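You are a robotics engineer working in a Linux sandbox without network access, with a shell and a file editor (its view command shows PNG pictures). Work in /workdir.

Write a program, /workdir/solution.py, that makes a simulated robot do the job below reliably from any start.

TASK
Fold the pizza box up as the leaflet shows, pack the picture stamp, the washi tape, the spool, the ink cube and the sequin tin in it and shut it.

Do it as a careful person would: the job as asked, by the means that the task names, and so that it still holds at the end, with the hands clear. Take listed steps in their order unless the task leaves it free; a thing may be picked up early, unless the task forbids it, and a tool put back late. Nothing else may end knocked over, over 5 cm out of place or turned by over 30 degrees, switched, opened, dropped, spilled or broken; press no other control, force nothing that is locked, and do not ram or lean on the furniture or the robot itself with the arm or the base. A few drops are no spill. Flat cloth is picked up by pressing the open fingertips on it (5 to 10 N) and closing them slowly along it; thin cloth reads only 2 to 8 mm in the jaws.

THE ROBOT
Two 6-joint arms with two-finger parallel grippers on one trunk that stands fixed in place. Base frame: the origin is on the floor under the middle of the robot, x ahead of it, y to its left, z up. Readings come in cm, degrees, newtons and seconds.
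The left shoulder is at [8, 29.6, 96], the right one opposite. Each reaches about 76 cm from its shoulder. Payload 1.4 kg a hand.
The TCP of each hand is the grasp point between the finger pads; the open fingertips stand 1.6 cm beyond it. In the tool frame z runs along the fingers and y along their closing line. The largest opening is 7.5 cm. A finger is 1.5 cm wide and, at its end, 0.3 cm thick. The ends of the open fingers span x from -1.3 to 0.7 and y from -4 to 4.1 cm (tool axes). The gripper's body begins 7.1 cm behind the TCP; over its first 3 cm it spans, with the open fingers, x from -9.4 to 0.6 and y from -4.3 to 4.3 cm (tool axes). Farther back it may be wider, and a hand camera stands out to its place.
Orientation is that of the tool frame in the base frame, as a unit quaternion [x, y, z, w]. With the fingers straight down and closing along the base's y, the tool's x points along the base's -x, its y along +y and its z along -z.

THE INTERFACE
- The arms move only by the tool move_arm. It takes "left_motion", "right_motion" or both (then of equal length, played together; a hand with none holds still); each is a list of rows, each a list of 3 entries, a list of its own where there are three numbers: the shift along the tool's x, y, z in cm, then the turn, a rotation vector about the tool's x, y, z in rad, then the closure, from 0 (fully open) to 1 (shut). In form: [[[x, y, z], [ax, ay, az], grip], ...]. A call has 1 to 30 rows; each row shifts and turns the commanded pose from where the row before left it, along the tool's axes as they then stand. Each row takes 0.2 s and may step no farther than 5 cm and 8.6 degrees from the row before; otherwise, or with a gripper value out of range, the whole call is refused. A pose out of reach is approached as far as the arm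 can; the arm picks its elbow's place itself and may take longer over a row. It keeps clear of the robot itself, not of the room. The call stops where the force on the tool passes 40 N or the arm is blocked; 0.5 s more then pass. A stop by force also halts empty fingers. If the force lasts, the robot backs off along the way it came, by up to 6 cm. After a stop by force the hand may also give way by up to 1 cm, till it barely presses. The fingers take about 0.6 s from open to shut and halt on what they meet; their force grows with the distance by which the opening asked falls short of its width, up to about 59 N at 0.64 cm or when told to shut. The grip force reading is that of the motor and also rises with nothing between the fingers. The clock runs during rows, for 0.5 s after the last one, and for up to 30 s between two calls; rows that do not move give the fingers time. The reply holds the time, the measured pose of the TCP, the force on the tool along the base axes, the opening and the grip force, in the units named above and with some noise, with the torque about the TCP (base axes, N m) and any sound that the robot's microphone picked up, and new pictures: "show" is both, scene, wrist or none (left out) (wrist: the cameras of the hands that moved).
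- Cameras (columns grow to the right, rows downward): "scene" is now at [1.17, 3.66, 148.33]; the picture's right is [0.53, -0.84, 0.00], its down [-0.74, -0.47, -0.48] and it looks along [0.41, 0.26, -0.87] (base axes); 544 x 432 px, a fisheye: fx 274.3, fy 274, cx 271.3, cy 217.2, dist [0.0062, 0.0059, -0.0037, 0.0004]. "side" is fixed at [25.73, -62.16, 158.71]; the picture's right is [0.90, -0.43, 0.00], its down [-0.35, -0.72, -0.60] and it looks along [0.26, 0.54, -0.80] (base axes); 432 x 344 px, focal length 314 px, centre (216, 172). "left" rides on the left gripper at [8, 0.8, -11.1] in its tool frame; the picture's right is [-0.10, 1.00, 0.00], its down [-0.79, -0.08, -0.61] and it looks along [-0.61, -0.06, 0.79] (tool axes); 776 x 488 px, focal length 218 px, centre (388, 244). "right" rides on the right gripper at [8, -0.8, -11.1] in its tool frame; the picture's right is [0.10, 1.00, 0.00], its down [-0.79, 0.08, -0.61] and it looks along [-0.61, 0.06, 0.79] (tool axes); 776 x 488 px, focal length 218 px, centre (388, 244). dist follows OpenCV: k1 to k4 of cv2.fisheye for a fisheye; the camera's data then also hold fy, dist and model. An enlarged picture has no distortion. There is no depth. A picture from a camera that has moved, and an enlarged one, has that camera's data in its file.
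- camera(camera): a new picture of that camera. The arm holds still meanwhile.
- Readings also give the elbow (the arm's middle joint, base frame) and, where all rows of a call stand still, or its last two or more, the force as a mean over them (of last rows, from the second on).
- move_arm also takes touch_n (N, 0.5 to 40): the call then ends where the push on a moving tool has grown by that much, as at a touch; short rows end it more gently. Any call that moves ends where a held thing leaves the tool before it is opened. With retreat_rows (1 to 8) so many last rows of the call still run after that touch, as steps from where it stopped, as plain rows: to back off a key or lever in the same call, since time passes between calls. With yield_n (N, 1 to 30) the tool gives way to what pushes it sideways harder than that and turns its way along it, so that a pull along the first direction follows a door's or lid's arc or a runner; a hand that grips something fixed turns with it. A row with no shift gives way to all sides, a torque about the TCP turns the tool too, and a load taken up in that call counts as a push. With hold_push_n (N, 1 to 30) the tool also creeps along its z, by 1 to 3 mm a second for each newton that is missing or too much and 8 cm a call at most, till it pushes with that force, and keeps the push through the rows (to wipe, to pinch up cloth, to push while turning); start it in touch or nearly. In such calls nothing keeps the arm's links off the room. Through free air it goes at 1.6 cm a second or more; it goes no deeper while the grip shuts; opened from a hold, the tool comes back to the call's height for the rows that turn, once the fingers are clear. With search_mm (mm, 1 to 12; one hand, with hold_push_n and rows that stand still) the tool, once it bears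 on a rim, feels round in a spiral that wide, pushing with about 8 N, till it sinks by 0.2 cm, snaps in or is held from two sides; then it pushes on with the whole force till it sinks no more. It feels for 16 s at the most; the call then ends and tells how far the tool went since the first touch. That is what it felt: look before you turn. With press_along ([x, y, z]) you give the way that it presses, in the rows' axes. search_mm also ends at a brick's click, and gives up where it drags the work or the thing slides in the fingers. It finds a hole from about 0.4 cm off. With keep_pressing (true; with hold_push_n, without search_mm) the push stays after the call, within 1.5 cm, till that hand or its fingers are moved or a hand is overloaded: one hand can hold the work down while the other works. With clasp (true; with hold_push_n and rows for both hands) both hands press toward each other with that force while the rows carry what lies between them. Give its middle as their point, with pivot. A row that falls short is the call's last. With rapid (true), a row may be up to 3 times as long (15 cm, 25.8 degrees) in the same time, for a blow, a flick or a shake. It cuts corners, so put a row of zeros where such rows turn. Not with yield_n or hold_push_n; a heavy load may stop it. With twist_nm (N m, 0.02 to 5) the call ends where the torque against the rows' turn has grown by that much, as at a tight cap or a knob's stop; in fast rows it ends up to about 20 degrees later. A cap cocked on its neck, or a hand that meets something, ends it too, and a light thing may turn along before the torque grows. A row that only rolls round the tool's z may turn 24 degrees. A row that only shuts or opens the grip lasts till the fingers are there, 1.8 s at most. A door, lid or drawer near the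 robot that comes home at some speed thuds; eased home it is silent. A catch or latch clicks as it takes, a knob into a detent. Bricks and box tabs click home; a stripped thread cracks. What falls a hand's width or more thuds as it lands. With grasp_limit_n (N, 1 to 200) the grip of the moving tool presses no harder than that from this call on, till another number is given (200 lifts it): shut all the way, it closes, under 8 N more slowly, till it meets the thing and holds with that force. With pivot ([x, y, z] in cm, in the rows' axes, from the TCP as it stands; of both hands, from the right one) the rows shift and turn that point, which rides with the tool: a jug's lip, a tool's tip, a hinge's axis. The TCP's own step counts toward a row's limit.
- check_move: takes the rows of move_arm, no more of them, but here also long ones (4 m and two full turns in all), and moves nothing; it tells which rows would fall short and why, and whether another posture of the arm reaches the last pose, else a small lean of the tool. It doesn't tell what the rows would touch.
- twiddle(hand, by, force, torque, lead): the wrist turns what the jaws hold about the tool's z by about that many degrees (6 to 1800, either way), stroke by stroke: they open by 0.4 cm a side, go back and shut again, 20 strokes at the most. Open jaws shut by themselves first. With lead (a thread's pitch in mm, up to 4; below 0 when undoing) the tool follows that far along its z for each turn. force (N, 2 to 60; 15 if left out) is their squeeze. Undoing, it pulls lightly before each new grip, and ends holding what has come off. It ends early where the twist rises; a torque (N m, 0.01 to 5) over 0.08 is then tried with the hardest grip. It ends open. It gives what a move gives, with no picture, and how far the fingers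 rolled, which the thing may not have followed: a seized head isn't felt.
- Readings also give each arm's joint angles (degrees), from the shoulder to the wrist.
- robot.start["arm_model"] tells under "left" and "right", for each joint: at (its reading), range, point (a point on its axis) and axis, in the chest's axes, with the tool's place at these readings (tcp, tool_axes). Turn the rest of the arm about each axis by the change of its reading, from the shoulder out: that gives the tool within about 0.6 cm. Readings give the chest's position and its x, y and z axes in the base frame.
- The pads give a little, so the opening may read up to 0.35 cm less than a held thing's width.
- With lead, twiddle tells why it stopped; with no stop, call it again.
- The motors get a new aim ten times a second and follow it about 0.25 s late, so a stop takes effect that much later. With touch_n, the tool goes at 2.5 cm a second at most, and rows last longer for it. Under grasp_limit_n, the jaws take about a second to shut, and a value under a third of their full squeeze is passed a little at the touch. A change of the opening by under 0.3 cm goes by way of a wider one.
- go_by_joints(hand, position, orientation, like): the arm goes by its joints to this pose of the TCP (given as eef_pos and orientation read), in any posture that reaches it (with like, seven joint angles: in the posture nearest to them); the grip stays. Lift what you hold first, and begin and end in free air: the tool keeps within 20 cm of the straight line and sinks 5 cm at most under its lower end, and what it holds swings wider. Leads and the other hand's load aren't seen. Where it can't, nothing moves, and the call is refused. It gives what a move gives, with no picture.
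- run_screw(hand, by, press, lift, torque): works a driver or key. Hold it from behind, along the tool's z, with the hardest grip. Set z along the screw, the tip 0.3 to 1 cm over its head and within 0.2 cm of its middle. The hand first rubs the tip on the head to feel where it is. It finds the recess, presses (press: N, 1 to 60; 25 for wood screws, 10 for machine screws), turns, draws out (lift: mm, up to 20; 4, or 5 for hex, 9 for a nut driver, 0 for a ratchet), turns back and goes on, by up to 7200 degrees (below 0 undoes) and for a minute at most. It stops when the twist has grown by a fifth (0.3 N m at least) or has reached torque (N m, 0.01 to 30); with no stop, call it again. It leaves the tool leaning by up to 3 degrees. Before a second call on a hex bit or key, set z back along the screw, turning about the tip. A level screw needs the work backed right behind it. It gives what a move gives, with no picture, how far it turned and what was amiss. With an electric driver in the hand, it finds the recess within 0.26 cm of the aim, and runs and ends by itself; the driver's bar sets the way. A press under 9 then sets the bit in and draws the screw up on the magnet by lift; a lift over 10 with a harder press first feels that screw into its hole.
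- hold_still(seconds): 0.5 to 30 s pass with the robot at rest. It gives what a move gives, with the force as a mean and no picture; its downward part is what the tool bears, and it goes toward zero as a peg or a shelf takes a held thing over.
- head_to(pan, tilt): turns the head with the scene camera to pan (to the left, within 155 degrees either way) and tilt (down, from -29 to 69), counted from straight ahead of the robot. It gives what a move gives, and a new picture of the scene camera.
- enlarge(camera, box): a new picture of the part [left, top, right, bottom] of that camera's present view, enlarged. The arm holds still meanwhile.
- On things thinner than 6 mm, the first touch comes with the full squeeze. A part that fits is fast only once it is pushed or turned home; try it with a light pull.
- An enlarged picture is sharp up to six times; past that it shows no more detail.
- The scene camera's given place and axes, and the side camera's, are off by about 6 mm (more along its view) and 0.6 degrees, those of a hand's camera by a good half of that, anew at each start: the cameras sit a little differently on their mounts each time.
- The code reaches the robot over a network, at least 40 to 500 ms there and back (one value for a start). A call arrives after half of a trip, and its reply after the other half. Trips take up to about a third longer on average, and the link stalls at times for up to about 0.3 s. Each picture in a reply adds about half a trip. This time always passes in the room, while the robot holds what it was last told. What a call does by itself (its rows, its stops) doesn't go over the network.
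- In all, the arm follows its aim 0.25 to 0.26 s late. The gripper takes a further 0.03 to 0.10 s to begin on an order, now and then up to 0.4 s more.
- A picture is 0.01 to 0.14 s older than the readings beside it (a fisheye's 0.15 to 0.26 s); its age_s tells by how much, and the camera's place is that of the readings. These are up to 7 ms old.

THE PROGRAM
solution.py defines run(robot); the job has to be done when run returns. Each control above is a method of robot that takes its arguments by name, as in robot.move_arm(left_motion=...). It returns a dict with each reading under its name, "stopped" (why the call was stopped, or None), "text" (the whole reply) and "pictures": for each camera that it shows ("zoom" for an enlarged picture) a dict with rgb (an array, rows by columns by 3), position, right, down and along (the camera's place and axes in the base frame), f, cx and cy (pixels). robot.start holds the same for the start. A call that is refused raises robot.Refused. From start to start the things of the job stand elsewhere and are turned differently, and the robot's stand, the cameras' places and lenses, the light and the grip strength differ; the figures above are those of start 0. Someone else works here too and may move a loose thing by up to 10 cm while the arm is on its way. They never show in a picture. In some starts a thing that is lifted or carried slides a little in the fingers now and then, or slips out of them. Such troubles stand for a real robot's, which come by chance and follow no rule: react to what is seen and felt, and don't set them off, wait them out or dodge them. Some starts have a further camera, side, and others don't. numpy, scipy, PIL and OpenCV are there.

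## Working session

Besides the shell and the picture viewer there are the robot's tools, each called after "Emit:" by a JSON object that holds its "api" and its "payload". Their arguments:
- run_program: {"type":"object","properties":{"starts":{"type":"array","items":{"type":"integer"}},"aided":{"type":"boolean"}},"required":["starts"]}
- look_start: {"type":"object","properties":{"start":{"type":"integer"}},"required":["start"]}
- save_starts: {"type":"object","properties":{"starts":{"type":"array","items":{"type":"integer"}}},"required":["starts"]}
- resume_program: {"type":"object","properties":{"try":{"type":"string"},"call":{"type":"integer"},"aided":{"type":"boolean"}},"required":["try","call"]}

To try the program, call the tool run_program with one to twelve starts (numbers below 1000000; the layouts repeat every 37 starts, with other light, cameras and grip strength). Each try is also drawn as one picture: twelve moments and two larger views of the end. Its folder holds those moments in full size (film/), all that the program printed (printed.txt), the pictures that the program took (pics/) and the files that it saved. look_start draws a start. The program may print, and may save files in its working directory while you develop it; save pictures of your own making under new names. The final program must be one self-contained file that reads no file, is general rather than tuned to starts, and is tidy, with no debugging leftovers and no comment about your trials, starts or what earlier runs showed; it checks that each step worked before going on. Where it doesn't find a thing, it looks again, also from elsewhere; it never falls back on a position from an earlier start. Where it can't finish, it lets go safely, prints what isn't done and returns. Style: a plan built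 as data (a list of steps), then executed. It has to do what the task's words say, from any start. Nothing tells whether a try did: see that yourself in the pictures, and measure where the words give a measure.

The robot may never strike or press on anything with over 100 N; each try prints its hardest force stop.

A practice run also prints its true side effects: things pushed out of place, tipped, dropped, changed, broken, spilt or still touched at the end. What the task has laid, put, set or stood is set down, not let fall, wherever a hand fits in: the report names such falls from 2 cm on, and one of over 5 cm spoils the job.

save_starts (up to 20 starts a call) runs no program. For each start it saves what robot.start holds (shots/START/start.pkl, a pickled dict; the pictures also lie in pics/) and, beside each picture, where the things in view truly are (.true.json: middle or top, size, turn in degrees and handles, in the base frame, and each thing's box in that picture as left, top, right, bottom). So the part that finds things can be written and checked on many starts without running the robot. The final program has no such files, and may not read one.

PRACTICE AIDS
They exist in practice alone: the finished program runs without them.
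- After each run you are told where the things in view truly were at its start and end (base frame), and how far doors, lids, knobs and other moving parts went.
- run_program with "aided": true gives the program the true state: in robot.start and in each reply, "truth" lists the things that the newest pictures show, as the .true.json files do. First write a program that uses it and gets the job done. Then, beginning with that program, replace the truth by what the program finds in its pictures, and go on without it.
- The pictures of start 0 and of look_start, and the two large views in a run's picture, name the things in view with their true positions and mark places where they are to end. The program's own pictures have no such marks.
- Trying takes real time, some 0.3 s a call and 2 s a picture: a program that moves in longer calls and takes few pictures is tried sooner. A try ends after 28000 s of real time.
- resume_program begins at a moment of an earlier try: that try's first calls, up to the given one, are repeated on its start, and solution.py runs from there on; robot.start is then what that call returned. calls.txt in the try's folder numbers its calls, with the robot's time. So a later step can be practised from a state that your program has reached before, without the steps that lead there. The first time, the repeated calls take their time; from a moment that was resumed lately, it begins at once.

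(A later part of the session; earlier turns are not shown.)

```bash
cd /workdir && ls -dt runs/*|head -3 && wc -l src/*.py e0.py && echo 'def main(robot): _run(robot)' > e.py && cat src/f_fold.py
```

```text
runs/094_start6
runs/094_start9
runs/094_start19
    84 src/a_geom.py
   130 src/b_model.py
   169 src/c_fit.py
   234 src/d_arm.py
   270 src/e_reach.py
   453 src/f_fold.py
   127 src/g_find.py
   162 src/g_pack.py
   208 src/h_lid.py
   277 src/w_main.py
    23 src/x_dbg.py
    66 e0.py
  2203 total
# The tasks of folding.

PAUSE = 5  # rows in a second


def springs_back(angle):
    """Where a crease comes to rest after it was held at this angle."""
    return max(0.0, 0.6 * (angle - 10))


class Task:
    """Tells the ways to do it, makes one attempt, and tells whether it is done."""

    attempts = 4

    def prepare(self, job):
        """Finds what the task has to know besides the box."""

    def next_ways(self, box):
        """Ways of which one should be within reach too before this task is begun."""

    def approach(self, job, arm, way, rest):
        job.steady(job.other(arm), rest)
        job.go(arm, job.in_room(way.poses[0]))
        job.look(arm)

    def check(self, job, arm, way):
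        ways = self.ways(placed(job.box, (0, 0, 0)))
        job.go(arm, job.in_room(next((again for again in ways if again.key == way.key), way).poses[0]))
        job.look(arm)


class Fold(Task):
    """Bends a panel up until it rests at least at the given angle.

    The inner finger holds the card down beside the crease while the outer one lifts the panel's edge,
    a little more in each attempt, and at last lays it over so that it springs back upright.
    """

    attempts = 18
    PRESS = 23

    def __init__(self, name, depth, least, over, stations=(-4, -2, 0, 2, 4), held=9):
        self.name, self.depth, self.least, self.over, self.stations = name, depth, least, over, stations
        self.held, self.lifted_from, self.ease, self.extra = held, None, 0, 0

    def angle(self, box):
        return box[self.name]

    def done(self, job):
        return self.angle(job.box) >= self.least

    def edge(self, box):
        """How far out and up the panel's edge lies."""
        return self.depth * cos(self.angle(box)), self.depth * sin(self.angle(box))

    def hover(self, box, pinch):
        x, z = self.edge(box)
        return pinch.outer(x + 0.7, max(z + 2, 4))

    def ways(self, box):
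        def poses(pinch):
            first = [pinch.outer(self.depth + 0.6, 0, -8)] if self.angle(box) < 12 else []
            middle = [pinch.inner(-2, 0), pinch.inner(-2, 0, 30, 6)] if self.angle(box) < 48 else []
            last = [] if self.over is None else [pinch.inner(-4.5, 0), pinch.inner(-5, 0, 24, 3)]
            return [self.hover(box, pinch), *first, *middle, *last]
        return pinch_ways(box, self.name, self.stations, poses, (self.name,))

    def attempt(self, job, arm, key):
        self.body, self.arm, self.pinch = job.body, arm, Pinch(job.box, self.name, *key)
        angle = self.angle(job.box)
        self.body.move(arm, self.hover(job.box, self.pinch))
        flat = angle < 5 or self.lifted_from is not None and angle < min(12, self.lifted_from + 2)
        self.lifted_from, self.extra = None if flat else angle, 0
        try:
            inset, roll, reached = self.bite() if flat else self.lift(*self.edge(job.box))
            self.move(self.press(inset, roll, (arm.width + WIDEST) / 2, 15, WIDEST),
                      self.press(inset, 0.75 * roll, WIDEST, 12), self.press(inset, 0.5 * roll, WIDEST, 6),
                      self.pinch.inner(-inset, 1))
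            job.expect(self.outcome(max(angle, springs_back(reached))))
            self.ease = max(0, self.ease - 1)
        except Stopped:
            self.ease = min(6, self.ease + 3)
            self.body.move(arm, (*arm.true(arm.tip + Z, arm.turn), WIDEST))
            job.expect(self.outcome(angle + 5))

    def outcome(self, angle):
        return {self.name: angle}

    def move(self, *poses, **options):
        if not self.body.move(self.arm, *poses, **options):
            raise Stopped

    def press(self, inset, roll, width, force=PRESS, squeeze_to=None):
        """The pose that presses the inner finger on the card, inset from the crease."""
        tip, turn, _ = self.pinch.inner(-inset, 0, roll, width)
        force *= 1 + (self.extra - self.ease) / self.PRESS
        return self.arm.pressing((tip, turn, width if squeeze_to is None else squeeze_to), -Z * force,
                                 self.pinch.crease - self.pinch.out * inset)

    def trim(self, force, rolling=False):
        """Corrects the push by what is felt. A bent arm presses harder as the hand rolls, so it needs less."""
        force -= self.ease + rolling * np.interp(self.arm.joints[2], (100, 125), (0, 5))
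        self.extra = np.clip(self.extra + 0.8 * (force - self.arm.force[2]), -9, 16)

    def bite(self):
        """Butts the outer finger against the edge of the flat panel, squeezes and rolls."""
        arm, pinch, move, depth = self.arm, self.pinch, self.move, self.depth

        def finger():
            return pinch.place(arm.true(arm.tip, arm.turn)[0])[0] + WIDEST / 2 * cos(8)

        aim, low = depth - 1.1, -CARD - 0.05
        move(pinch.outer(depth + 0.6, 1, -8))
        move(*(pinch.outer(depth + 0.6, low + z, -8) for z in (0.6, 0.35, 0.15, 0)), pinch.outer(aim, low, -8), pace=0.7)
        for _ in range(2):
            if finger() > depth - 0.15:
                aim -= finger() - depth + 0.5
                move(pinch.outer(aim, low - 0.05, -8))
        inset, tight = WIDEST - 0.1 - finger(), depth - 0.5
        move(self.press(inset, -3, WIDEST, 27), swing=2)
        move(*[self.press(inset, -3, WIDEST, 27, tight)] * 4, grasp_limit_n=18)
        inset -= (WIDEST - arm.width) / 2
        self.trim(27, True)
        width = arm.width
        for rolls in ((-1, 1, 3, 9), (17,), (25,) * PAUSE):
            move(*[self.press(inset, roll, width - 0.02 * roll, 27, tight) for roll in rolls], swing=2)
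            self.trim(24)
        return inset, 25, 33

    def lift(self, x, z):
        """Takes the raised edge at (x, z) on the outer finger and rolls it up, or over once it will slide."""
        arm, pinch, move = self.arm, self.pinch, self.move
        inset = min(self.depth + 0.5, WIDEST - 0.55 - x)

        def steep(roll):
            return np.degrees(np.arcsin(min(1, (z + inset * sin(roll)) / self.depth)))

        def rolled(roll):
            width = self.depth * cos(steep(roll)) + inset * cos(roll)
            return self.press(inset, roll, width, squeeze_to=min(6.05, width - 0.55))

        down = [pinch.inner(-inset, 1), pinch.inner(-inset, 0.3), self.press(inset, 0, WIDEST, 12),
                self.press(inset, 0, WIDEST)]
        if steep(0) > 48:
            move(*down, self.press(inset, 12, WIDEST), swing=3, grasp_limit_n=14)
            self.trim(self.PRESS)
            return self.lay_over(inset, 20)
        move(*down, *[self.press(inset, 0, 7, squeeze_to=6.4)] * 3, grasp_limit_n=11)
        self.trim(self.PRESS, True)
        if arm.squeeze > 4:
            inset += arm.width - 7
        roll = next((roll for roll in (22, 26) if steep(roll) > 56), 30)
        slides = steep(roll) > 53
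        for rolls in ((3, 8), (14,), (20,)):
            move(*map(rolled, rolls), swing=2.5)
            self.trim(self.PRESS + 1)
        move(*[rolled(roll)] * (1 if slides else 3 * PAUSE), swing=2.5)
        if slides:
            return self.lay_over(inset, min(20, roll + steep(roll) - 66))
        return inset, roll, roll + steep(roll)

    def lay_over(self, inset, roll):
        """Closes the jaws so that the outer finger lays the panel over, and holds it there while the crease sets."""
        arm, move = self.arm, self.move
        opening = min(arm.command[2], 6.9)
        move(self.press(inset, roll, arm.width, squeeze_to=opening), swing=5)
        reached = min(self.over, 111 + np.degrees(np.arcsin(min(1, inset * cos(24) / self.depth))))
        radius, lead = min(2.6, 0.55 * inset), 0.8
        width = max(1.3, inset + radius * cos(reached) - 0.3)
        last = min(24, np.degrees(np.arctan2(radius * sin(reached), width)))
        count = int(max(0, opening - width) / 0.5) + 2
        closing = np.linspace((roll, opening), (24, min(width, opening)), count)[1:]
        for part in np.array_split(closing, min(3, count - 1)):
            self.trim(self.PRESS)
            move(*[self.press(inset + lead, r, w + 0.4, squeeze_to=w) for r, w in part], swing=3, grasp_limit_n=14)
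        self.trim(self.PRESS)
        move(*[self.press(inset + lead, last, width + 0.4, squeeze_to=min(width, opening))] * self.held * PAUSE, swing=3)
        if reached == self.over:
            self.held = min(20, 2 * self.held + 2)
        return inset, last, reached


ON_LID = [(x, y) for x in (-4, 0, 4) for y in (18, 27)]
ON_FRONT = [(x, -15.8) for x in (-4, 0, 4)]
ON_CORNERS = [(x, -18) for x in (-5.8, 5.8)]


class PressSide(Task):
    """Presses a raised side far over by its edge, so that it springs back to upright and no farther."""

    attempts = 4

    def __init__(self, name):
        self.name, self.force = name, 20

    def done(self, job):
        return job.box[self.name] >= 86

    @staticmethod
    def on_arc(pinch, angle, radius=4.2):
        return pinch.outer(radius * cos(angle) + CARD / 2, radius * sin(angle), pinch.roll, 3.5)

    def ways(self, box):
        def poses(pinch):
            return [pinch.outer(3, 8, pinch.roll), *(self.on_arc(pinch, angle) for angle in (55, 150))]
        ways = pinch_ways(box, self.name, (-3, 0, 3), poses, (self.name,), rolls=(0, 18))
        swept = [{self.name: angle} for angle in range(60, 170, 20)]
        return steadied(ways, presses(box, ON_LID + ON_FRONT, changes=swept))

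    def attempt(self, job, arm, key):
        body, pinch, start = job.body, Pinch(job.box, self.name, *key), job.box[self.name] - 18
        beside = self.on_arc(pinch, start)
        body.move(arm, (beside[0] + 3 * Z, *beside[1:]), beside, grasp_limit_n=200)
        body.move(arm, *(self.on_arc(pinch, angle) for angle in np.linspace(start, 125, 7)), pace=0.8)
        body.bear_down(arm, [self.on_arc(pinch, angle) for angle in range(142, 166, 3)], -self.force * (Z + 0.35 * pinch.out))
        body.wait(10)
        body.move(arm, *(self.on_arc(pinch, angle) for angle in np.linspace(150, 72, 7)), pace=0.8)
        job.expect({self.name: 88, **{ear: job.box[ear] for ear in CREASES if PANELS[ear][0] == self.name}})
        self.force += 2


class TurnEar(Task):
    """Holds an ear from above and twists it in past the square, while the other hand steadies the box.

    An ear that is in already is held near its end, so that the finger leaves room to twist it farther.
    """

    attempts = 5

    def __init__(self, name, least, over):
        self.name, self.least, self.over = name, least, over
        self.side, self.at, self.out, _ = PANELS[name]

    def done(self, job):
        return job.box[self.name] > self.least

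    def sweep(self, box):
        return max(box[self.name], 6), self.over if box[self.name] > 66 else 138

    def grip(self, box, flip, angle, rise=0.0, width=0.0):
        turned = box.but({self.name: angle, self.side: 90})
        radius, z = (4.7, 3.0) if box[self.name] > 66 else (4.3 if flip else 2.6, 2.4)
        x, y = np.sign(self.at[0]) * (8.15 + z + rise), self.at[1] + self.out[1] * radius
        yaw = heading(turned.way(*self.out, self.name)) + 180 * flip
        return turned.point(x, y, CARD / 2, self.name), hand_turn(yaw), width

    def astride(self, box, flip, rise):
        """The open hand at the ear as it stands, turned for the start of the sweep."""
        return self.grip(box, flip, box[self.name], rise)[0], self.grip(box, flip, self.sweep(box)[0])[1], 4.4

    def ways(self, box):
        angles = np.linspace(*self.sweep(box), 5)
        ways = [Way(flip, [self.astride(box, flip, 5), *(self.grip(box, flip, angle) for angle in angles)], 2 * flip)
                for flip in (0, 1)]
        swept = [{self.name: angle} for angle in angles]
        return steadied(ways, presses(box, ON_LID + ON_FRONT, changes=swept) + presses(box, ON_CORNERS, 2, (34, 43), swept))

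    def attempt(self, job, arm, flip):
        box, move = job.box, job.body.move
        start, over = self.sweep(box)
        rest = springs_back(over)
        move(arm, self.astride(box, flip, 5), self.astride(box, flip, 0), self.grip(box, flip, start, 0, 4),
             self.grip(box, flip, start), grasp_limit_n=200)
        angles = [*np.arange(start, over, 8), *[over] * 4 * PAUSE, *np.linspace(over, rest, 9)]
        move(arm, *(self.grip(box, flip, angle) for angle in angles), swing=8.4)
        move(arm, *(self.grip(box, flip, rest, *how) for how in ((0, 0), (0, 2.5), (5, 2.5))))
        job.expect({self.name: rest})


FRONT_PARTS = ("front", "top", "inner")


class LiftEdge(Fold):
    """Bends the inner wall up a little, at the two creases of the wall's top."""

    def __init__(self):
        super().__init__("inner", 4.93, 6, None, (-2, 0, 2))

    def angle(self, box):
        return box["top"] + box["inner"]

    def outcome(self, angle):
        return {"top": angle / 4, "inner": angle / 4}


class RaiseFront(Task):
    """Lifts the edge of the inner wall, slips a finger under it and swings the whole front up against the ears."""

    name = "front wall"
    attempts = 15

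    def __init__(self):
        self.lift, self.lifts_due = LiftEdge(), 2

    def done(self, job):
        return job.box["front"] > 38

    @staticmethod
    def on_arc(pinch, angle, radius):
        roll = np.interp(angle, (0, 30, 65, 92), (-40, -14, -8, pinch.roll))
        return pinch.outer(radius * cos(angle), radius * sin(angle) - CARD, roll, 3.5)

    def next_ways(self, box):
        def poses(pinch):
            x, z = pinch.place(box.point(0, -19.35, 0, "inner"))
            return [pinch.outer(x + 1, z + 4, -30),
                    *(self.on_arc(pinch, angle, radius) for angle, radius in ((0, 11.7), (65, 9.4), (95, 9.4)))]
        ways = pinch_ways(box, "front", (-4, 0, 4), poses, FRONT_PARTS, rolls=(-8, -28))
        return steadied(ways, presses(box, ON_LID))

    def ways(self, box):
        return self.lift.ways(box) if self.lifts_due else self.next_ways(box)

    def attempt(self, job, arm, key):
        if self.lifts_due:
            self.lift.attempt(job, arm, key)
        else:
            self.swing(job, arm, key)

    def check(self, job, arm, way):
        super().check(job, arm, way)
        self.lifts_due = (self.lifts_due - 1) % 3 if job.box.point(0, -19.35, 0, "inner")[2] < TABLE + 1.3 else 0

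    def swing(self, job, arm, key):
        box, move, pinch = job.box, job.body.move, Pinch(job.box, "front", *key)
        x, z = pinch.place(box.point(0, -19.35, 0, "inner"))
        low = max(-CARD + 0.05, z - 2.2)
        move(arm, *(pinch.outer(*at, -40, 3.5) for at in ((x + 1, z + 2), (x + 1, low), (x - 1.3, low))), pace=0.7)
        first, radius = heading((x - 1.3, low + CARD)), np.hypot(x, z) - 1.4
        angles = [*np.linspace(first, 97, 24)[1:], *[97] * 6 * PAUSE, *np.linspace(97, 50, 8)]
        move(arm, *(self.on_arc(pinch, angle, radius) for angle in angles))
        move(arm, self.on_arc(pinch, 42, 11), self.on_arc(pinch, 52, 14))
        job.expect({"front": 45, "top": box["top"], "inner": box["inner"]})


class RollIn(Task):
    """Rolls the inner wall down over the ears, and presses its tabs into their slots without letting it go.

    For that the fingers pinch the double wall near one end, and the hand tips back till its body bears on the ridge.
    """

    name = "inner wall"
    attempts = 6
    TIPPED = -23

    def __init__(self):
        self.stayed = 0

    def done(self, job):
        return job.body.clicks > 0 or self.stayed > 2

    @staticmethod
    def fold(box):
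        return box["top"] + box["inner"]

    def ways(self, box):
        def poses(pinch):
            x, z = pinch.place(box.point(0, -17.8, 0, "inner"))
            return [pinch.middle(0, 13), pinch.inner(x + 1.3, z + 2, -20, 5), pinch.inner(-4, 6, -20, 5),
                    pinch.inner(-1, 1, 0, 1)]
        ways = pinch_ways(box, "front", (-5.6, 5.6), poses, NAMES, (0, 7, 14))
        return steadied([way for way in ways if way.key[0] * way.key[1] < 0], presses(box, ON_LID))

    def attempt(self, job, arm, key):
        box, body, pinch = job.box, job.body, Pinch(job.box, "front", *key)
        if self.fold(box) > 160:
            rolled = body.move(arm, pinch.middle(-0.4, 7, 0, 3), pinch.middle(-0.4, 0.3, 0, 3), pace=1)
        else:
            rolled = self.roll(body, arm, box, pinch)
        if rolled:
            body.move(arm, *[self.astride(box, key, key[2])] * PAUSE, grasp_limit_n=12)
            job.park(job.other(arm))
            self.draw_near(job, arm, key)
            self.seat(body, arm, job.box, key)
        else:
            body.move(arm, pinch.middle(0, 11, -20))
        job.expect(LOCKED, 1.5, 4)
        if not body.clicks:
            job.expect({"front": 52, "top": 35, "inner": 70})

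    def check(self, job, arm, way):
        super().check(job, arm, way)
        self.stayed += self.fold(job.box) > 165

    def roll(self, body, arm, box, pinch):
        """Leads the inner wall round with one finger, and clasps it against the front wall with the other."""
        def on_wall(front, fold, radius, gap=0.0):
            bent = box.but({"front": front, "top": 0.35 * fold, "inner": 0.65 * fold})
            return pinch.place(bent.point(0, -14.44 - radius, -gap, "inner"))

        def pushing(front, fold, radius=3.4, gap=0.0):
            x, z = on_wall(front, fold, radius, gap)
            return pinch.inner(x + 0.3, z, -20, 5.6)

        def raising(front, fold, gap=0.0):
            x, z = on_wall(front, fold, 3.4, gap)
            span = vec(*pinch.place(box.but({"front": front}).point(0, -12.8, -gap, "front"))) - (x, z)
            return pinch.inner(x, z, heading(span), np.linalg.norm(span))

        def clasping(fold):
            x, z = on_wall(88, fold, 3.6)
            roll = np.interp(fold, (125, 155), (-20, 0))
            return pinch.inner(x, z, roll, (np.interp(fold, (130, 155), (1.0, 0.4)) - x) / cos(roll))

        front, fold = box["front"], self.fold(box)
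        if fold < 60:
            body.move(arm, pushing(front, fold, 7, 1), pushing(front, fold, gap=1), pace=1.5, grasp_limit_n=200)
            body.move(arm, *(pushing(*stage) for stage in np.linspace((front, fold), (92, fold + 10), 6)), pace=0.6)
            stages = [pushing(np.interp(f, (45, 80), (92, 84)), f) for f in np.linspace(fold + 10, 132, 10)]
        else:
            body.move(arm, raising(front, fold, 2), raising(front, fold, 0.7), pace=1.5, grasp_limit_n=200)
            stages = [raising(*stage) for stage in (*np.linspace((front, fold - 5), (90, fold - 5), 6), (90, 125))]
        return (body.move(arm, *stages, pace=0.4)
                and body.move(arm, *map(clasping, (140, 150)), pinch.middle(-1.2, 0.3, 0, 3.0), pace=0.4)
                and all(body.move(arm, *[pinch.middle(CARD / 2 - width / 2, 0.25, 0, width)] * 3)
                        for width in (2.5, 2.0, 1.6, 1.2)))

    @staticmethod
    def astride(box, key, pitch, z=0.5, width=0.0):
        return Pinch(box, "front", *key[:2], pitch, 0).middle(-0.35, z, 0, width)

    def draw_near(self, job, arm, key):
        """Draws the box by the pinched wall to where the hand can tip back."""
        origin, pitches = placed(job.box, (0, 0, 0)), np.linspace(key[2], -14, 7)
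        poses = [self.astride(origin, key, pitch) for pitch in (*pitches[:-1], self.TIPPED - 1)]
        places = job.room.drawing(arm, job.box, poses)
        job.body.move(arm, *(self.astride(placed(job.box, place), key, pitch) for place, pitch in zip(places, pitches)),
                      pace=1, swing=3)
        job.box = placed(job.box, places[-1])

    def seat(self, body, arm, box, key):
        """Bears down on the ridge. The pinch has to be light, or it would hold the inner wall up."""
        def tipped(z, width=0.0):
            return self.astride(box, key, self.TIPPED, z, width)

        for squeeze in (7, 9, 6):
            body.move(arm, *[self.astride(box, key, -14, width=1.35)] * 3)
            body.move(arm, *[self.astride(box, key, -14)] * 2 * PAUSE, tipped(0.9), swing=3, grasp_limit_n=squeeze)
            for z in np.arange(0.4, -1.6, -0.3):
                if not body.move(arm, *[tipped(z)] * 2) or body.clicks or arm.force[2] > 32:
                    break
            if body.clicks:
                body.move(arm, *[tipped(z + 0.1, 2.2)] * PAUSE)
                break
        body.move(arm, *[self.astride(box, key, -10, width=2.4)] * 3, self.astride(box, key, 0, 8, 3),
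                  pace=1.5, swing=4, grasp_limit_n=200)


LOCKED = {name: 90.0 for name in ("front", "top", "inner", "left side", "right side", "left front ear",
                                  "right front ear")}
```

```bash
cd /workdir && cat src/e_reach.py src/w_main.py
```

```text
# What can be reached, and where the box has to stand for it.

HAND_CORNERS = np.array([(x, s * y, -h) for x, y, h in ((0, 0.5, 0), (-9.7, 5, 8.2), (0.6, 6, 7.5), (10, 3, 12),
                                                        (-4.5, 4, 22)) for s in (1, -1)], float)

HAND_BALLS = np.array([(0, 0, -2.5, 3.8), (-3, 0, -10, 6.5), (8, 0, -13.5, 3.8), (-4.6, 0, -18, 7.6), (-6, 0, -25, 7)])

# One way to do a task: its settings, its poses for a box at the origin, the ways in which the other hand may
# steady the box meanwhile (None if it need not), and the arms that may take it.
Way = namedtuple("Way", "key poses cost rests arms", defaults=[None, ("left", "right")])


def hand_gap(poses, other):
    """The least gap between a hand at any of the poses and the other hand."""
    balls = np.array([tip + HAND_BALLS[:, :3] @ turn.T for tip, turn, _ in (other, *poses)])
    radii = HAND_BALLS[:, 3]
    return (np.linalg.norm(balls[1:, :, None] - balls[0], axis=-1) - radii[:, None] - radii).min()


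def clashes(points, pose, margin=0.0):
    """How many of the points lie in the hand."""
    tip, turn, width = pose
    x, y, z = ((points - tip) @ turn).T
    y, h = abs(y), -z
    beyond_pad = y - width / 2
    finger = [h, 8.7 - h, x + 0.9 + 0.87 * h, 0.9 - x, beyond_pad, 0.6 + 0.27 * h - beyond_pad]
    palm = [h - 8, 21 - h, x + 10, 1.5 - x, 5.2 - y]
    camera = [h - 11.3, 17 - h, x, 10.7 - x, 3.5 - y]
    return int(np.any([np.min(part, 0) > -margin for part in (finger, palm, camera)], 0).sum())


def raised_edges(box, *but):
    points = box.carry(MARK_AT, MARK_PANEL)
    return points[(points[:, 2] > TABLE + 1) & ~np.isin(MARK_PANEL, [NAMES.index(name) for name in but])]


def place_of(box):
    return vec(box["x"], box["y"], box["yaw"])


def placed(box, place):
    return box.but(dict(zip(("x", "y", "yaw"), place)))


def spread(places, points):
    """The turn of each place, and the points as they lie for a box at each place."""
    turns = Rotation.from_rotvec(np.radians(places[:, 2:]) * Z).as_matrix()
    return turns, points @ turns.transpose(0, 2, 1) + (places * (1, 1, 0))[:, None]


def carried(places, poses):
    """The tips and turns of the poses for a box at each place."""
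    spins, tips = spread(places, np.array([pose[0] for pose in poses]))
    return tips, spins[:, None] @ np.array([pose[1] for pose in poses])


def forearm_gap(places, poses_by_arm):
    """For each place of the box, the least gap between either forearm and the other arm."""
    balls = []
    for arm, poses in poses_by_arm.items():
        tips, turns = carried(places, poses)
        hand = tips[..., None, :] + HAND_BALLS[2:, :3] @ turns.swapaxes(-1, -2)
        balls.append(np.concatenate([arm.forearm(tips, turns), hand], -2))
    radii = np.r_[5, 5, 5, HAND_BALLS[2:, 3]]
    gaps = np.linalg.norm(balls[0][..., None, :] - balls[1][..., None, :, :], axis=-1) - radii[:, None] - radii
    gaps[..., 3:, 3:] = np.inf
    return np.nan_to_num(gaps.min((1, 2, 3)))


class Room:
    """The free strip of the table, from its near edge to what stands behind, and the goods board in it."""

    def __init__(self, near, far, board):
        self.near, self.far, self.board = near, far, board
        self.barred = set()

    def off_board(self, points):
        x, y, yaw = self.board
        return (abs(((points - (x, y, 0)) @ spin(Z * yaw))[..., :2]) - BOARD / 2).max(-1)

    def bare(self, points):
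        """Whether nothing but the table and the box can show at these points."""
        return (points[..., 0] > self.near + 2) & (self.off_board(points) > 2)

    def box_room(self, box, places):
        """The least clearance of the box at each place, from the table's edge too."""
        corners = np.vstack([np.c_[PANELS[name][3], np.zeros(len(PANELS[name][3]))] @ turn.T + shift
                             for name, (turn, shift) in box.frames().items()])
        _, points = spread(places, np.vstack([(0, 0, 0), (0, 6, 0), corners, box.carry(MARK_AT, MARK_PANEL)[::8]]))
        x, y = points[..., 0], points[..., 1]
        return np.min([x[:, :2].min(1) - self.near - 5, self.far - x.max(1), x.min(1) - 15, 68 - abs(y).max(1),
                       self.off_board(points).min(1)], 0)

    def reach(self, arm, poses, places):
        """For each place of the box, the margin in degrees with which the arm can take all the poses."""
        tips, turns, widths = (np.array(column) for column in zip(*poses))
        at, turned = carried(places, poses)
        margin = arm.solve(*arm.as_read(at, turned))[1].min(1)
        good = margin > -5
        if good.any():
            hands = HAND_CORNERS * (1 + widths[:, None, None] * (HAND_CORNERS[:, 2:] == 0))
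            corners = (tips[:, None] + hands @ turns.transpose(0, 2, 1)).reshape(-1, 3)
            height = corners[:, 2] - TABLE
            points = spread(places[good], corners)[1]
            room = np.minimum(self.far + 0.3 * height - points[..., 0], np.maximum(self.off_board(points), height - 4))
            on_table = np.where(tips[:, 2] < TABLE + 3.2, at[good, :, 0] - self.near + 2, np.inf)
            margin[good] = np.min([margin[good], 8 * room.min(1), 8 * on_table.min(1)], 0)
        return margin

    def options(self, arms, ways, places, to_beat=0.0):
        """Yields each arm, way and rest of the other hand, with its margin at each place, less a share of its cost."""
        known = {}
        for (arm, other), way in product((arms, arms[::-1]), ways):
            if arm.name not in way.arms:
                continue
            margin = self.reach(arm, way.poses, places) - way.cost / 3
            if way.rests is None and (arm, way.key, None) not in self.barred:
                yield margin, arm, way, None
            for rest in way.rests if way.rests and (margin > 0).any() else ():
                if (other, rest.key) not in known:
                    known[other, rest.key] = self.reach(other, rest.poses, places) - rest.cost / 3
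                between = heading(way.poses[0][0] - rest.poses[0][0]) + places[:, 2]
                uncrossed = (95 - abs(wrap(between - heading(arm.pivots[0] - other.pivots[0])))) / 3
                both = np.min([margin, known[other, rest.key], uncrossed], 0)
                good = both > np.maximum(0, to_beat)
                if good.any() and (arm, way.key, rest.key) not in self.barred:
                    gap = forearm_gap(places[good], {arm: way.poses, other: rest.poses[1:2]})
                    both[good] = np.minimum(both[good], 3 * (gap - 2.5))
                    yield both, arm, way, rest

    def best_reach(self, arms, ways, places):
        best = np.full(len(places), -60.0)
        for margin, *_ in self.options(arms, ways, places, best):
            np.maximum(best, margin, out=best)
        return best

    def choose(self, arms, ways, place, resting=None):
        """The arm, way and rest that suit best where the box stands; None if none will do."""
        def effort(arm, way):
            if resting and resting[:2] == (arm, way.key):
                return -3
            spins, tips = spread(place[None], way.poses[0][0][None])
            journey = abs(arm.solve(tips[0, 0], spins[0] @ way.poses[0][1])[0] - arm.joints).sum()
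            return 0.7 * way.cost + np.nan_to_num(journey) ** 0.5 / 2

        scored = [(min(margin[0], 9) - effort(arm, way) - (effort(arms[arm is arms[0]], rest) if rest else 0),
                   arm, way, rest) for margin, arm, way, rest in self.options(arms, ways, place[None]) if margin[0] > 0]
        return max(scored, key=lambda option: option[0])[1:] if scored else None

    def drawing(self, arm, box, poses):
        """The best straight row of places, from where the box stands, at which the arm takes one pose after the other."""
        moves = np.array(list(product(range(-20, 21, 2), range(-24, 25, 2), range(-48, 49, 6))), float)
        rows = place_of(box) + np.linspace(0, 1, len(poses))[:, None, None] * moves
        origin = placed(box, (0, 0, 0))
        margin = np.min([np.minimum(self.reach(arm, [pose], places), 3 * self.box_room(origin, places))
                         for pose, places in zip(poses[2:], rows[2:])], 0)
        return rows[:, np.argmax(np.minimum(margin, 8) - 0.1 * np.linalg.norm(moves * (1, 1, 0.4), axis=1))]

    def better_place(self, arms, box, wanted, needed, later):
        """A place that suits one of the wanted lists of ways, and many others; with the arm and hold to get there."""
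        here, origin = place_of(box), placed(box, (0, 0, 0))
        moves = np.array(list(product(range(-22, 23, 2), range(-36, 37, 3), range(-110, 111, 10))), float)
        moves = moves[self.box_room(origin, here + moves) > 0]
        if len(moves) < 200:
            moves = np.vstack([moves + between for between in product((0, 1), (0, 1.5), (0, 5))])
        moves = moves[self.box_room(origin, here + moves) > 1.5]
        if needed:
            moves = moves[self.best_reach(arms, needed, here + moves) > 4]
        margins = np.array([self.best_reach(arms, ways, here + moves) for ways in wanted])
        suited = margins.max(0) > np.clip(margins.max(initial=0) - 2, 0.5, 3)
        moves, margins = moves[suited], margins[:, suited]
        if not len(moves):
            return None
        worth = margins.max(0).clip(0, 12) + margins.clip(0, 9).sum(0)
        worth -= 0.15 * np.hypot(*moves[:, :2].T) + 0.08 * abs(moves[:, 2])
        served = margins.min(0) > 3
        for ways in later:
            worth += served * 0.6 * self.best_reach(arms, ways, here + moves).clip(0, 9)
        shares = np.linspace(0, 1, 5)
        least = min(0.5, self.box_room(origin, here[None])[0] - 0.5)
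        free = np.all([self.box_room(origin, here + share * moves) > least for share in np.linspace(0, 1, 9)], 0)
        order = np.argsort(-worth[free])[:400]
        order = np.union1d(order, np.flatnonzero(moves[free, 2] == 0))
        moves, worth = moves[free][order], worth[free][order]
        options = []
        for way, arm in product(holds(origin) if len(moves) else [], arms):
            if self.reach(arm, way.poses, here[None])[0] > 2:
                margin = np.min([self.reach(arm, way.poses, here + share * moves) for share in shares], 0)
                able = (margin > 2) & ((way.key[0] != "press") | (moves[:, 2] == 0))
                total = np.where(able, worth + 0.3 * margin.clip(0, 10) - 0.3 * way.cost, -np.inf)
                if able.any():
                    options.append((total.max(), arm, way, here + moves[total.argmax()]))
        return max(options, key=lambda option: option[0])[1:] if options else None


class Pinch:
    """Poses of a hand whose jaws close across a crease that lies on the table.

    Places are given outward from the crease and up from the card; a roll lifts the outer finger.
    """

    def __init__(self, box, name, station, flip, pitch, roll):
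        _, at, out, _ = PANELS[name]
        self.roll = roll
        self.out = box.way(*out)
        self.along = np.cross(Z, self.out)
        self.crease = box.point(at[0], at[1], CARD + 0.6 * abs(sin(pitch))) + self.along * station
        self.upright = hand_turn(heading(self.out) + 90 * flip) @ spin(-Y * pitch)

    def inner(self, x, z, roll=0.0, width=WIDEST):
        """The pose with the inner fingertip at this place."""
        turn = spin(-self.along * roll)
        tip = self.crease + self.out * x + Z * (z + 0.3 * max(0, sin(roll))) + turn @ self.out * width / 2
        return tip, turn @ self.upright, width

    def outer(self, x, z, roll=0.0, width=WIDEST):
        return self.inner(x - width * cos(roll), z - width * sin(roll), roll, width)

    def middle(self, x, z, roll=0.0, width=WIDEST):
        return self.inner(x - width / 2 * cos(roll), z - width / 2 * sin(roll), roll, width)

    def place(self, point):
        return (point - self.crease) @ self.out, point[2] - TABLE - CARD


def pinch_ways(box, name, stations, poses, but, pitches=(0, 15, 28), rolls=(0,)):
    """The ways to work across a crease; poses(pinch) are those that count, and the panels in but may be touched."""
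    edges, ways = raised_edges(box, *but), []
    for key in product(stations, (1, -1), pitches, rolls):
        taken = poses(Pinch(box, name, *key))
        cost = 0.5 * abs(key[0]) + 0.1 * (key[2] + abs(key[3]))
        ways.append(Way(key, taken, cost + max(clashes(edges, pose) for pose in taken)))
    return ways


def presses(box, spots, width=5.0, leans=(0, 22, 36), changes=()):
    """The ways to press a flat panel to the table, clear of the panels through all changes. Poses: over it, on it."""
    edges, ways = np.vstack([raised_edges(box.but(change)) for change in ({}, *changes)]), []
    for (x, y), yaw, lean in product(spots, range(0, 360, 30), leans):
        poses = [(box.point(x, y, z + 0.6 * sin(lean)), hand_turn(yaw, lean, yaw), width) for z in (7, CARD)]
        if not clashes(edges, poses[1], 0.7):
            ways.append(Way(("press", x, y, yaw, lean), poses, 0.1 * lean + 0.2 * abs(x)))
    return ways


def clamps(box, pitches):
    """The ways to hold the box by an upright wall. Poses: over it, on it."""
    ways = []
    for name in ("right side", "left side", "front"):
        angle, middle = box[name], 0.33 * (name == "front")
        if 70 < angle < 100 and (name != "front" or box["top"] > 85):
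            def poses(pinch):
                return [pinch.middle(r * cos(angle) - middle, r * sin(angle), angle - 90, 3.4) for r in (7.5, 3.2)]
            ways += [way._replace(key=(name, *way.key))
                     for way in pinch_ways(box, name, (-3, 0, 3), poses, (name, "top", "inner"), pitches)]
    return ways


def steadied(ways, rests, until=None):
    """The ways, each with those rests of the other hand that keep clear of its poses, up to the given one."""
    return [way._replace(rests=[rest for rest in rests if hand_gap(way.poses[:until], rest.poses[1]) > 0.5])
            for way in ways]


def holds(box):
    """The ways to move the box: to press on a flat panel and slide it, or to carry it by a wall."""
    slides = presses(box, ((0, 0), (0, 22), (5, 0), (-5, 0)), 2.0, (0, 25)) if box["top"] < 45 else []
    return [way._replace(cost=way.cost + 6) for way in slides] + clamps(box, (0, 25))


# The job.

FINGERTIPS = [300, 165, 476, 275]
PARKED = {name: (vec(32, 42 * s, 97), hand_turn(20 * s, 20, 20 * s), WIDEST) for name, s in (("left", 1), ("right", -1))}


class Job:
    """What is known of the table, the box and the goods, and the work on them."""

    def __init__(self, robot):
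        self.robot, self.body = robot, Body(robot)
        self.box = self.room = self.resting = self.taken = None
        self.drift, self.spans = (2, 2, 4), {}
        self.parked = set()
        self.goods, self.packed = {}, {}

    def overview(self, pan=0):
        self.let_go()
        return self.robot.head_to(pan=pan, tilt=62)["pictures"]["scene"]

    def close_up(self, point):
        scene = self.overview()
        u, v = np.clip(project(scene, point), 85, np.array(scene["rgb"].shape[1::-1]) - 85).astype(int).tolist()
        return self.robot.enlarge(camera="scene", box=[u - 80, v - 80, u + 80, v + 80])["pictures"]["zoom"]

    def picture(self, arm):
        return shifted(arm.view(self.robot.camera(camera=arm.name)["pictures"][arm.name]), arm.tip, arm.error)

    def in_box(self, point):
        return abs(self.box.local(point)[:2]).max() < 8

    def ground(self, point):
        return TABLE + CARD if self.in_box(point) else BOARD_TOP if self.room.off_board(point) < 0.3 else TABLE

    def survey(self):
        """Finds the blank and the table's edges from above, and then lets each hand find its own errors."""
        found = next(filter(None, (find_layout(self.overview(pan)) for pan in (0, -20, 20))), None)
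        if not found:
            raise Trouble("the flat box or the goods board is not to be seen")
        self.box, self.room = found
        for arm in sorted(self.body.arms, key=lambda arm: np.linalg.norm(arm.pivots[0] - self.box.point(0, 4))):
            self.park(self.other(arm))
            pics = []
            for aside in (20, 0, -20, 45, -45):
                self.go(arm, arm.pointing(self.box.point(0, 4), aside))
                pics.append(self.robot.enlarge(camera=arm.name, box=FINGERTIPS)["pictures"]["zoom"])
                arm.mount = find_mount(arm, pics) if len(pics) > 2 else None
                if arm.mount is not None:
                    break
            else:
                raise Trouble(f"the {arm.name} camera does not show the fingertips")
            self.look(arm)

    def expect(self, changes, shift=1.0, swivel=2.5):
        """Notes what a move should have done. The next look seeks each crease between its old and its new angle."""
        for name, angle in changes.items():
            low, high = self.spans.get(name, (self.box[name] - 20, self.box[name] + 25))
            self.spans[name] = (min(low, angle - 20), max(high, angle + 25))
        self.box = self.box.but(changes)
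        self.drift = np.maximum(self.drift, (shift, shift, swivel))

    def glance(self, arm):
        """Fits the box to a new picture of a hand's camera: the box, the hand's error and how well they match."""
        pic = arm.view(self.robot.camera(camera=arm.name)["pictures"][arm.name])
        loose = {**dict(zip(("x", "y", "yaw"), self.drift)), **{name: 15 if name in self.spans else 1.5 for name in CREASES}}
        if arm.errors:
            error, doubt = (arm.error + np.median(arm.errors[-20:], 0)) / 2, (0.2, 0.2, 0.2, 0.7, 0.7, 0.35)
        else:
            error, doubt = arm.error, (0.7, 0.7, 0.6, 3, 3, 2)
        fit = Fit(Sight(pic, self.box, self.room), self.box, arm.tip, error, doubt, loose)
        found = fit.solve(self.spans)
        if found[2].get("all", 0) < 0.65:
            fit.roam(5, 15)
            found = max(found, fit.solve(self.spans), key=lambda option: option[2].get("all", 0) + 0.05 * (option is found))
        return found

    def look(self, arm, stay=False):
        """Measures the box with a hand's camera; from farther off and from other sides if it does not show well."""
        back = None
        for aside in (None, 0, 45, -45):
            if aside is not None:
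                back = back or (*arm.true(*arm.command[:2]), arm.command[2])
                self.park(self.other(arm))
                self.go(arm, (*arm.pointing(self.box.point(0, 2), aside)[:2], back[2]))
            box, error, match = self.glance(arm)
            if match.get("all", 0) > 0.55:
                break
            if stay:
                return False
        else:
            raise Trouble("the box does not look as it should")
        self.box, arm.error = box, error
        arm.errors.append(error)
        self.drift = (0.2, 0.2, 0.4)
        self.spans = {name: span for name, span in self.spans.items() if match.get(name, 0) < 0.5}
        if back:
            self.go(arm, back)
        return True

    def in_room(self, pose):
        """Where a pose given for a box at the origin lies now."""
        spins, tips = spread(place_of(self.box)[None], pose[0][None])
        return tips[0, 0], spins[0] @ pose[1], pose[2]

    def other(self, arm):
        return self.body.arms[arm is self.body.left]

    def go(self, arm, pose):
        """Brings an arm to a pose, over everything that stands on the table."""
        self.unsteady(arm)
        self.parked.discard(arm)
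        height = max(TABLE + 7, self.box.carry(MARK_AT, MARK_PANEL)[:, 2].max() + 2 if self.box else 0)
        tip, turn = arm.true(arm.tip, arm.turn)
        if np.linalg.norm((pose[0] - tip)[:2]) < 4 and np.linalg.norm(unspin(turn.T @ pose[1])) < 8:
            height = pose[0][2]
        if not (self.body.travel(arm, pose, height) or self.body.travel(arm, pose, height)):
            raise Blocked(f"the {arm.name} arm could not get to its place")

    def park(self, arm):
        if arm not in self.parked:
            self.go(arm, PARKED[arm.name])
            self.parked.add(arm)

    def steady(self, arm, rest):
        """Has an arm press the box to the table, or keep out of the way if there is no rest for it."""
        if rest is None:
            self.park(arm)
        elif not self.resting or self.resting[:2] != (arm, rest.key):
            worker = self.other(arm)
            if hand_gap([self.in_room(pose) for pose in rest.poses], (worker.tip, worker.turn, 0)) < 8:
                self.park(worker)
            self.go(arm, self.in_room(rest.poses[0]))
            self.look(arm)
            tip, turn, width = self.in_room(rest.poses[1])
            if rest.key[0] == "press":
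                self.body.move(arm, (tip + 0.7 * Z, turn, width), (tip + 0.15 * Z, turn, width), pace=1.5)
                self.body.hold_down(arm, 12)
            else:
                self.body.move(arm, self.in_room(rest.poses[0]), (tip, turn, width), *[(tip, turn, 0)] * 4, pace=1.5,
                               grasp_limit_n=200)
            self.resting = (arm, rest.key, (tip, turn, width))

    def unsteady(self, arm, height=4.3):
        """Takes an arm off the box, if it steadies it."""
        if self.resting and self.resting[0] is arm:
            _, key, (tip, turn, width) = self.resting
            self.resting = None
            if key[0] == "press":
                self.body.move(arm, (tip + 0.7 * Z, turn, width), pace=1)
            else:
                self.body.move(arm, *[(tip, turn, width)] * 3, (tip + height * Z, turn, width), pace=1)

    def let_go(self):
        for arm in self.body.arms:
            self.park(arm)

    def shift_box(self, arm, way, goal):
        self.park(self.other(arm))
        self.go(arm, self.in_room(way.poses[0]))
        self.look(arm)
        move, start = self.body.move, place_of(self.box)
        over, on = map(self.in_room, way.poses)
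        if way.key[0] == "press":
            step = (goal - start) * (1, 1, 0)
            goal = start + step
            pushed = [arm.pressing((on[0] + share * (step + 1.6 * unit(step)), *on[1:]), -Z * 11)
                      for share in (0, 0, 0.25, 0.5, 0.75, 1, 1)]
            move(arm, over, (on[0] + 0.5 * Z, *on[1:]))
            move(arm, *pushed, (on[0] + step + 0.5 * Z, *on[1:]), pace=1.0)
            self.box = placed(self.box, goal)
        else:
            move(arm, over, on, (*on[:2], 0), grasp_limit_n=200)
            path = []
            for share in np.linspace(0, 1, 7):
                self.box = placed(self.box, start + share * wrap(goal - start))
                path.append((*self.in_room(way.poses[1])[:2], 0))
            move(arm, *path, pace=1.5, swing=5)
            move(arm, *[self.in_room(way.poses[1])] * 2)
        move(arm, self.in_room(way.poses[0]))
        self.expect({}, 1.5, 4)

    def ready(self, tasks, later):
        """One of the tasks with an arm, a way and a rest for it, after moving the box if none can be reached."""
        arms = self.body.arms
        for moves_left in range(4, -1, -1):
            origin, here = placed(self.box, (0, 0, 0)), place_of(self.box)
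            wanted, needed = [task.ways(origin) for task in tasks], tasks[0].next_ways(origin)
            choices = ((task, self.room.choose(arms, ways, here, self.resting)) for task, ways in zip(tasks, wanted))
            choice = next(((task, *choice) for task, choice in choices if choice), None)
            if choice and (not needed or self.room.choose(arms, needed, here)):
                return choice
            coming = [task.ways(origin) for task in later]
            found = moves_left and (self.room.better_place(arms, self.box, wanted, needed, coming)
                                    or needed and not choice
                                    and self.room.better_place(arms, self.box, wanted, None, coming))
            if found:
                self.shift_box(*found)
            elif choice:
                return choice
            else:
                break
        raise Trouble(f"the {tasks[0].name} cannot be reached")

    def work(self, tasks, later):
        """Does the tasks of one step in whichever order suits. A way that turns out to be blocked is given up."""
        tasks = list(tasks)
        while tasks:
            task, arm, way, rest = self.ready(tasks, later)
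            others = [other for other in tasks if other is not task]
            try:
                self.finish(task, arm, way, rest, others or later)
                tasks, self.room.barred = others, set()
            except Blocked:
                if len(self.room.barred) > 8:
                    raise
                self.room.barred.add(self.taken)
                self.let_go()
                self.expect({})

    def take(self, task, arm, way, rest):
        self.taken = arm, way.key, rest and rest.key
        task.approach(self, arm, way, rest)

    def finish(self, task, arm, way, rest, later):
        """Attempts a task until it is seen to be done."""
        self.take(task, arm, way, rest)
        for _ in range(task.attempts):
            if task.done(self):
                return
            _, arm, way, rest = self.ready([task], later)
            if (arm, way.key, rest and rest.key) != self.taken or self.far_from(arm, way) or rest and not self.resting:
                self.take(task, arm, way, rest)
            stops = self.body.stops
            task.attempt(self, arm, way.key)
            if self.body.stops > stops:
                self.unsteady(self.other(arm))
            task.check(self, arm, way)
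        if not task.done(self):
            raise Trouble(f"the {task.name} did not come right in {task.attempts} attempts")

    def far_from(self, arm, way):
        return np.linalg.norm(self.in_room(way.poses[0])[0] - arm.tip) > 4


def make_plan():
    """The steps in the leaflet's order: what each is called, and its tasks."""
    return [
        ("stand the sides up", [Fold(f"{hand} side", 5.13, 62, 140) for hand in ("right", "left")]),
        ("crease the sides", [PressSide(f"{hand} side") for hand in ("right", "left")]),
        ("turn the ears in", [TurnEar(f"{hand} {end} ear", *angles)
                              for end, *angles in (("back", 85, 163), ("front", 82, 157)) for hand in ("right", "left")]),
        ("raise the front wall", [RaiseFront()]),
        ("roll the inner wall into its slots", [RollIn()]),
        ("stand the wings and the flap up", [Fold("right wing", 4.28, 87, 163, (-2, 0, 2)),
                                             Fold("left wing", 4.28, 87, 163, (-2, 0, 2)),
                                             Fold("flap", 4.18, 47, 90, (-3, 0, 3), 3)]),
        ("pack the goods", [Pack(good) for good in GOODS]),
        ("raise the back wall", [LiftLid()]),
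        ("shut the lid", [ShutLid()]),
        ("press the tabs home", [PressRidge()]),
    ]


def run(robot):
    job, plan = Job(robot), make_plan()
    finished = 0
    try:
        job.survey()
        for task in (task for _, tasks in plan for task in tasks):
            task.prepare(job)
        for title, tasks in plan:
            job.work(tasks, [task for _, later in plan[finished + 1:finished + 2] for task in later])
            finished += 1
            print("done:", title)
    except (Trouble, robot.Refused) as trouble:
        print(f"stopped, as {trouble}; not done:", ", ".join(title for title, _ in plan[finished:]))
    job.let_go()
```

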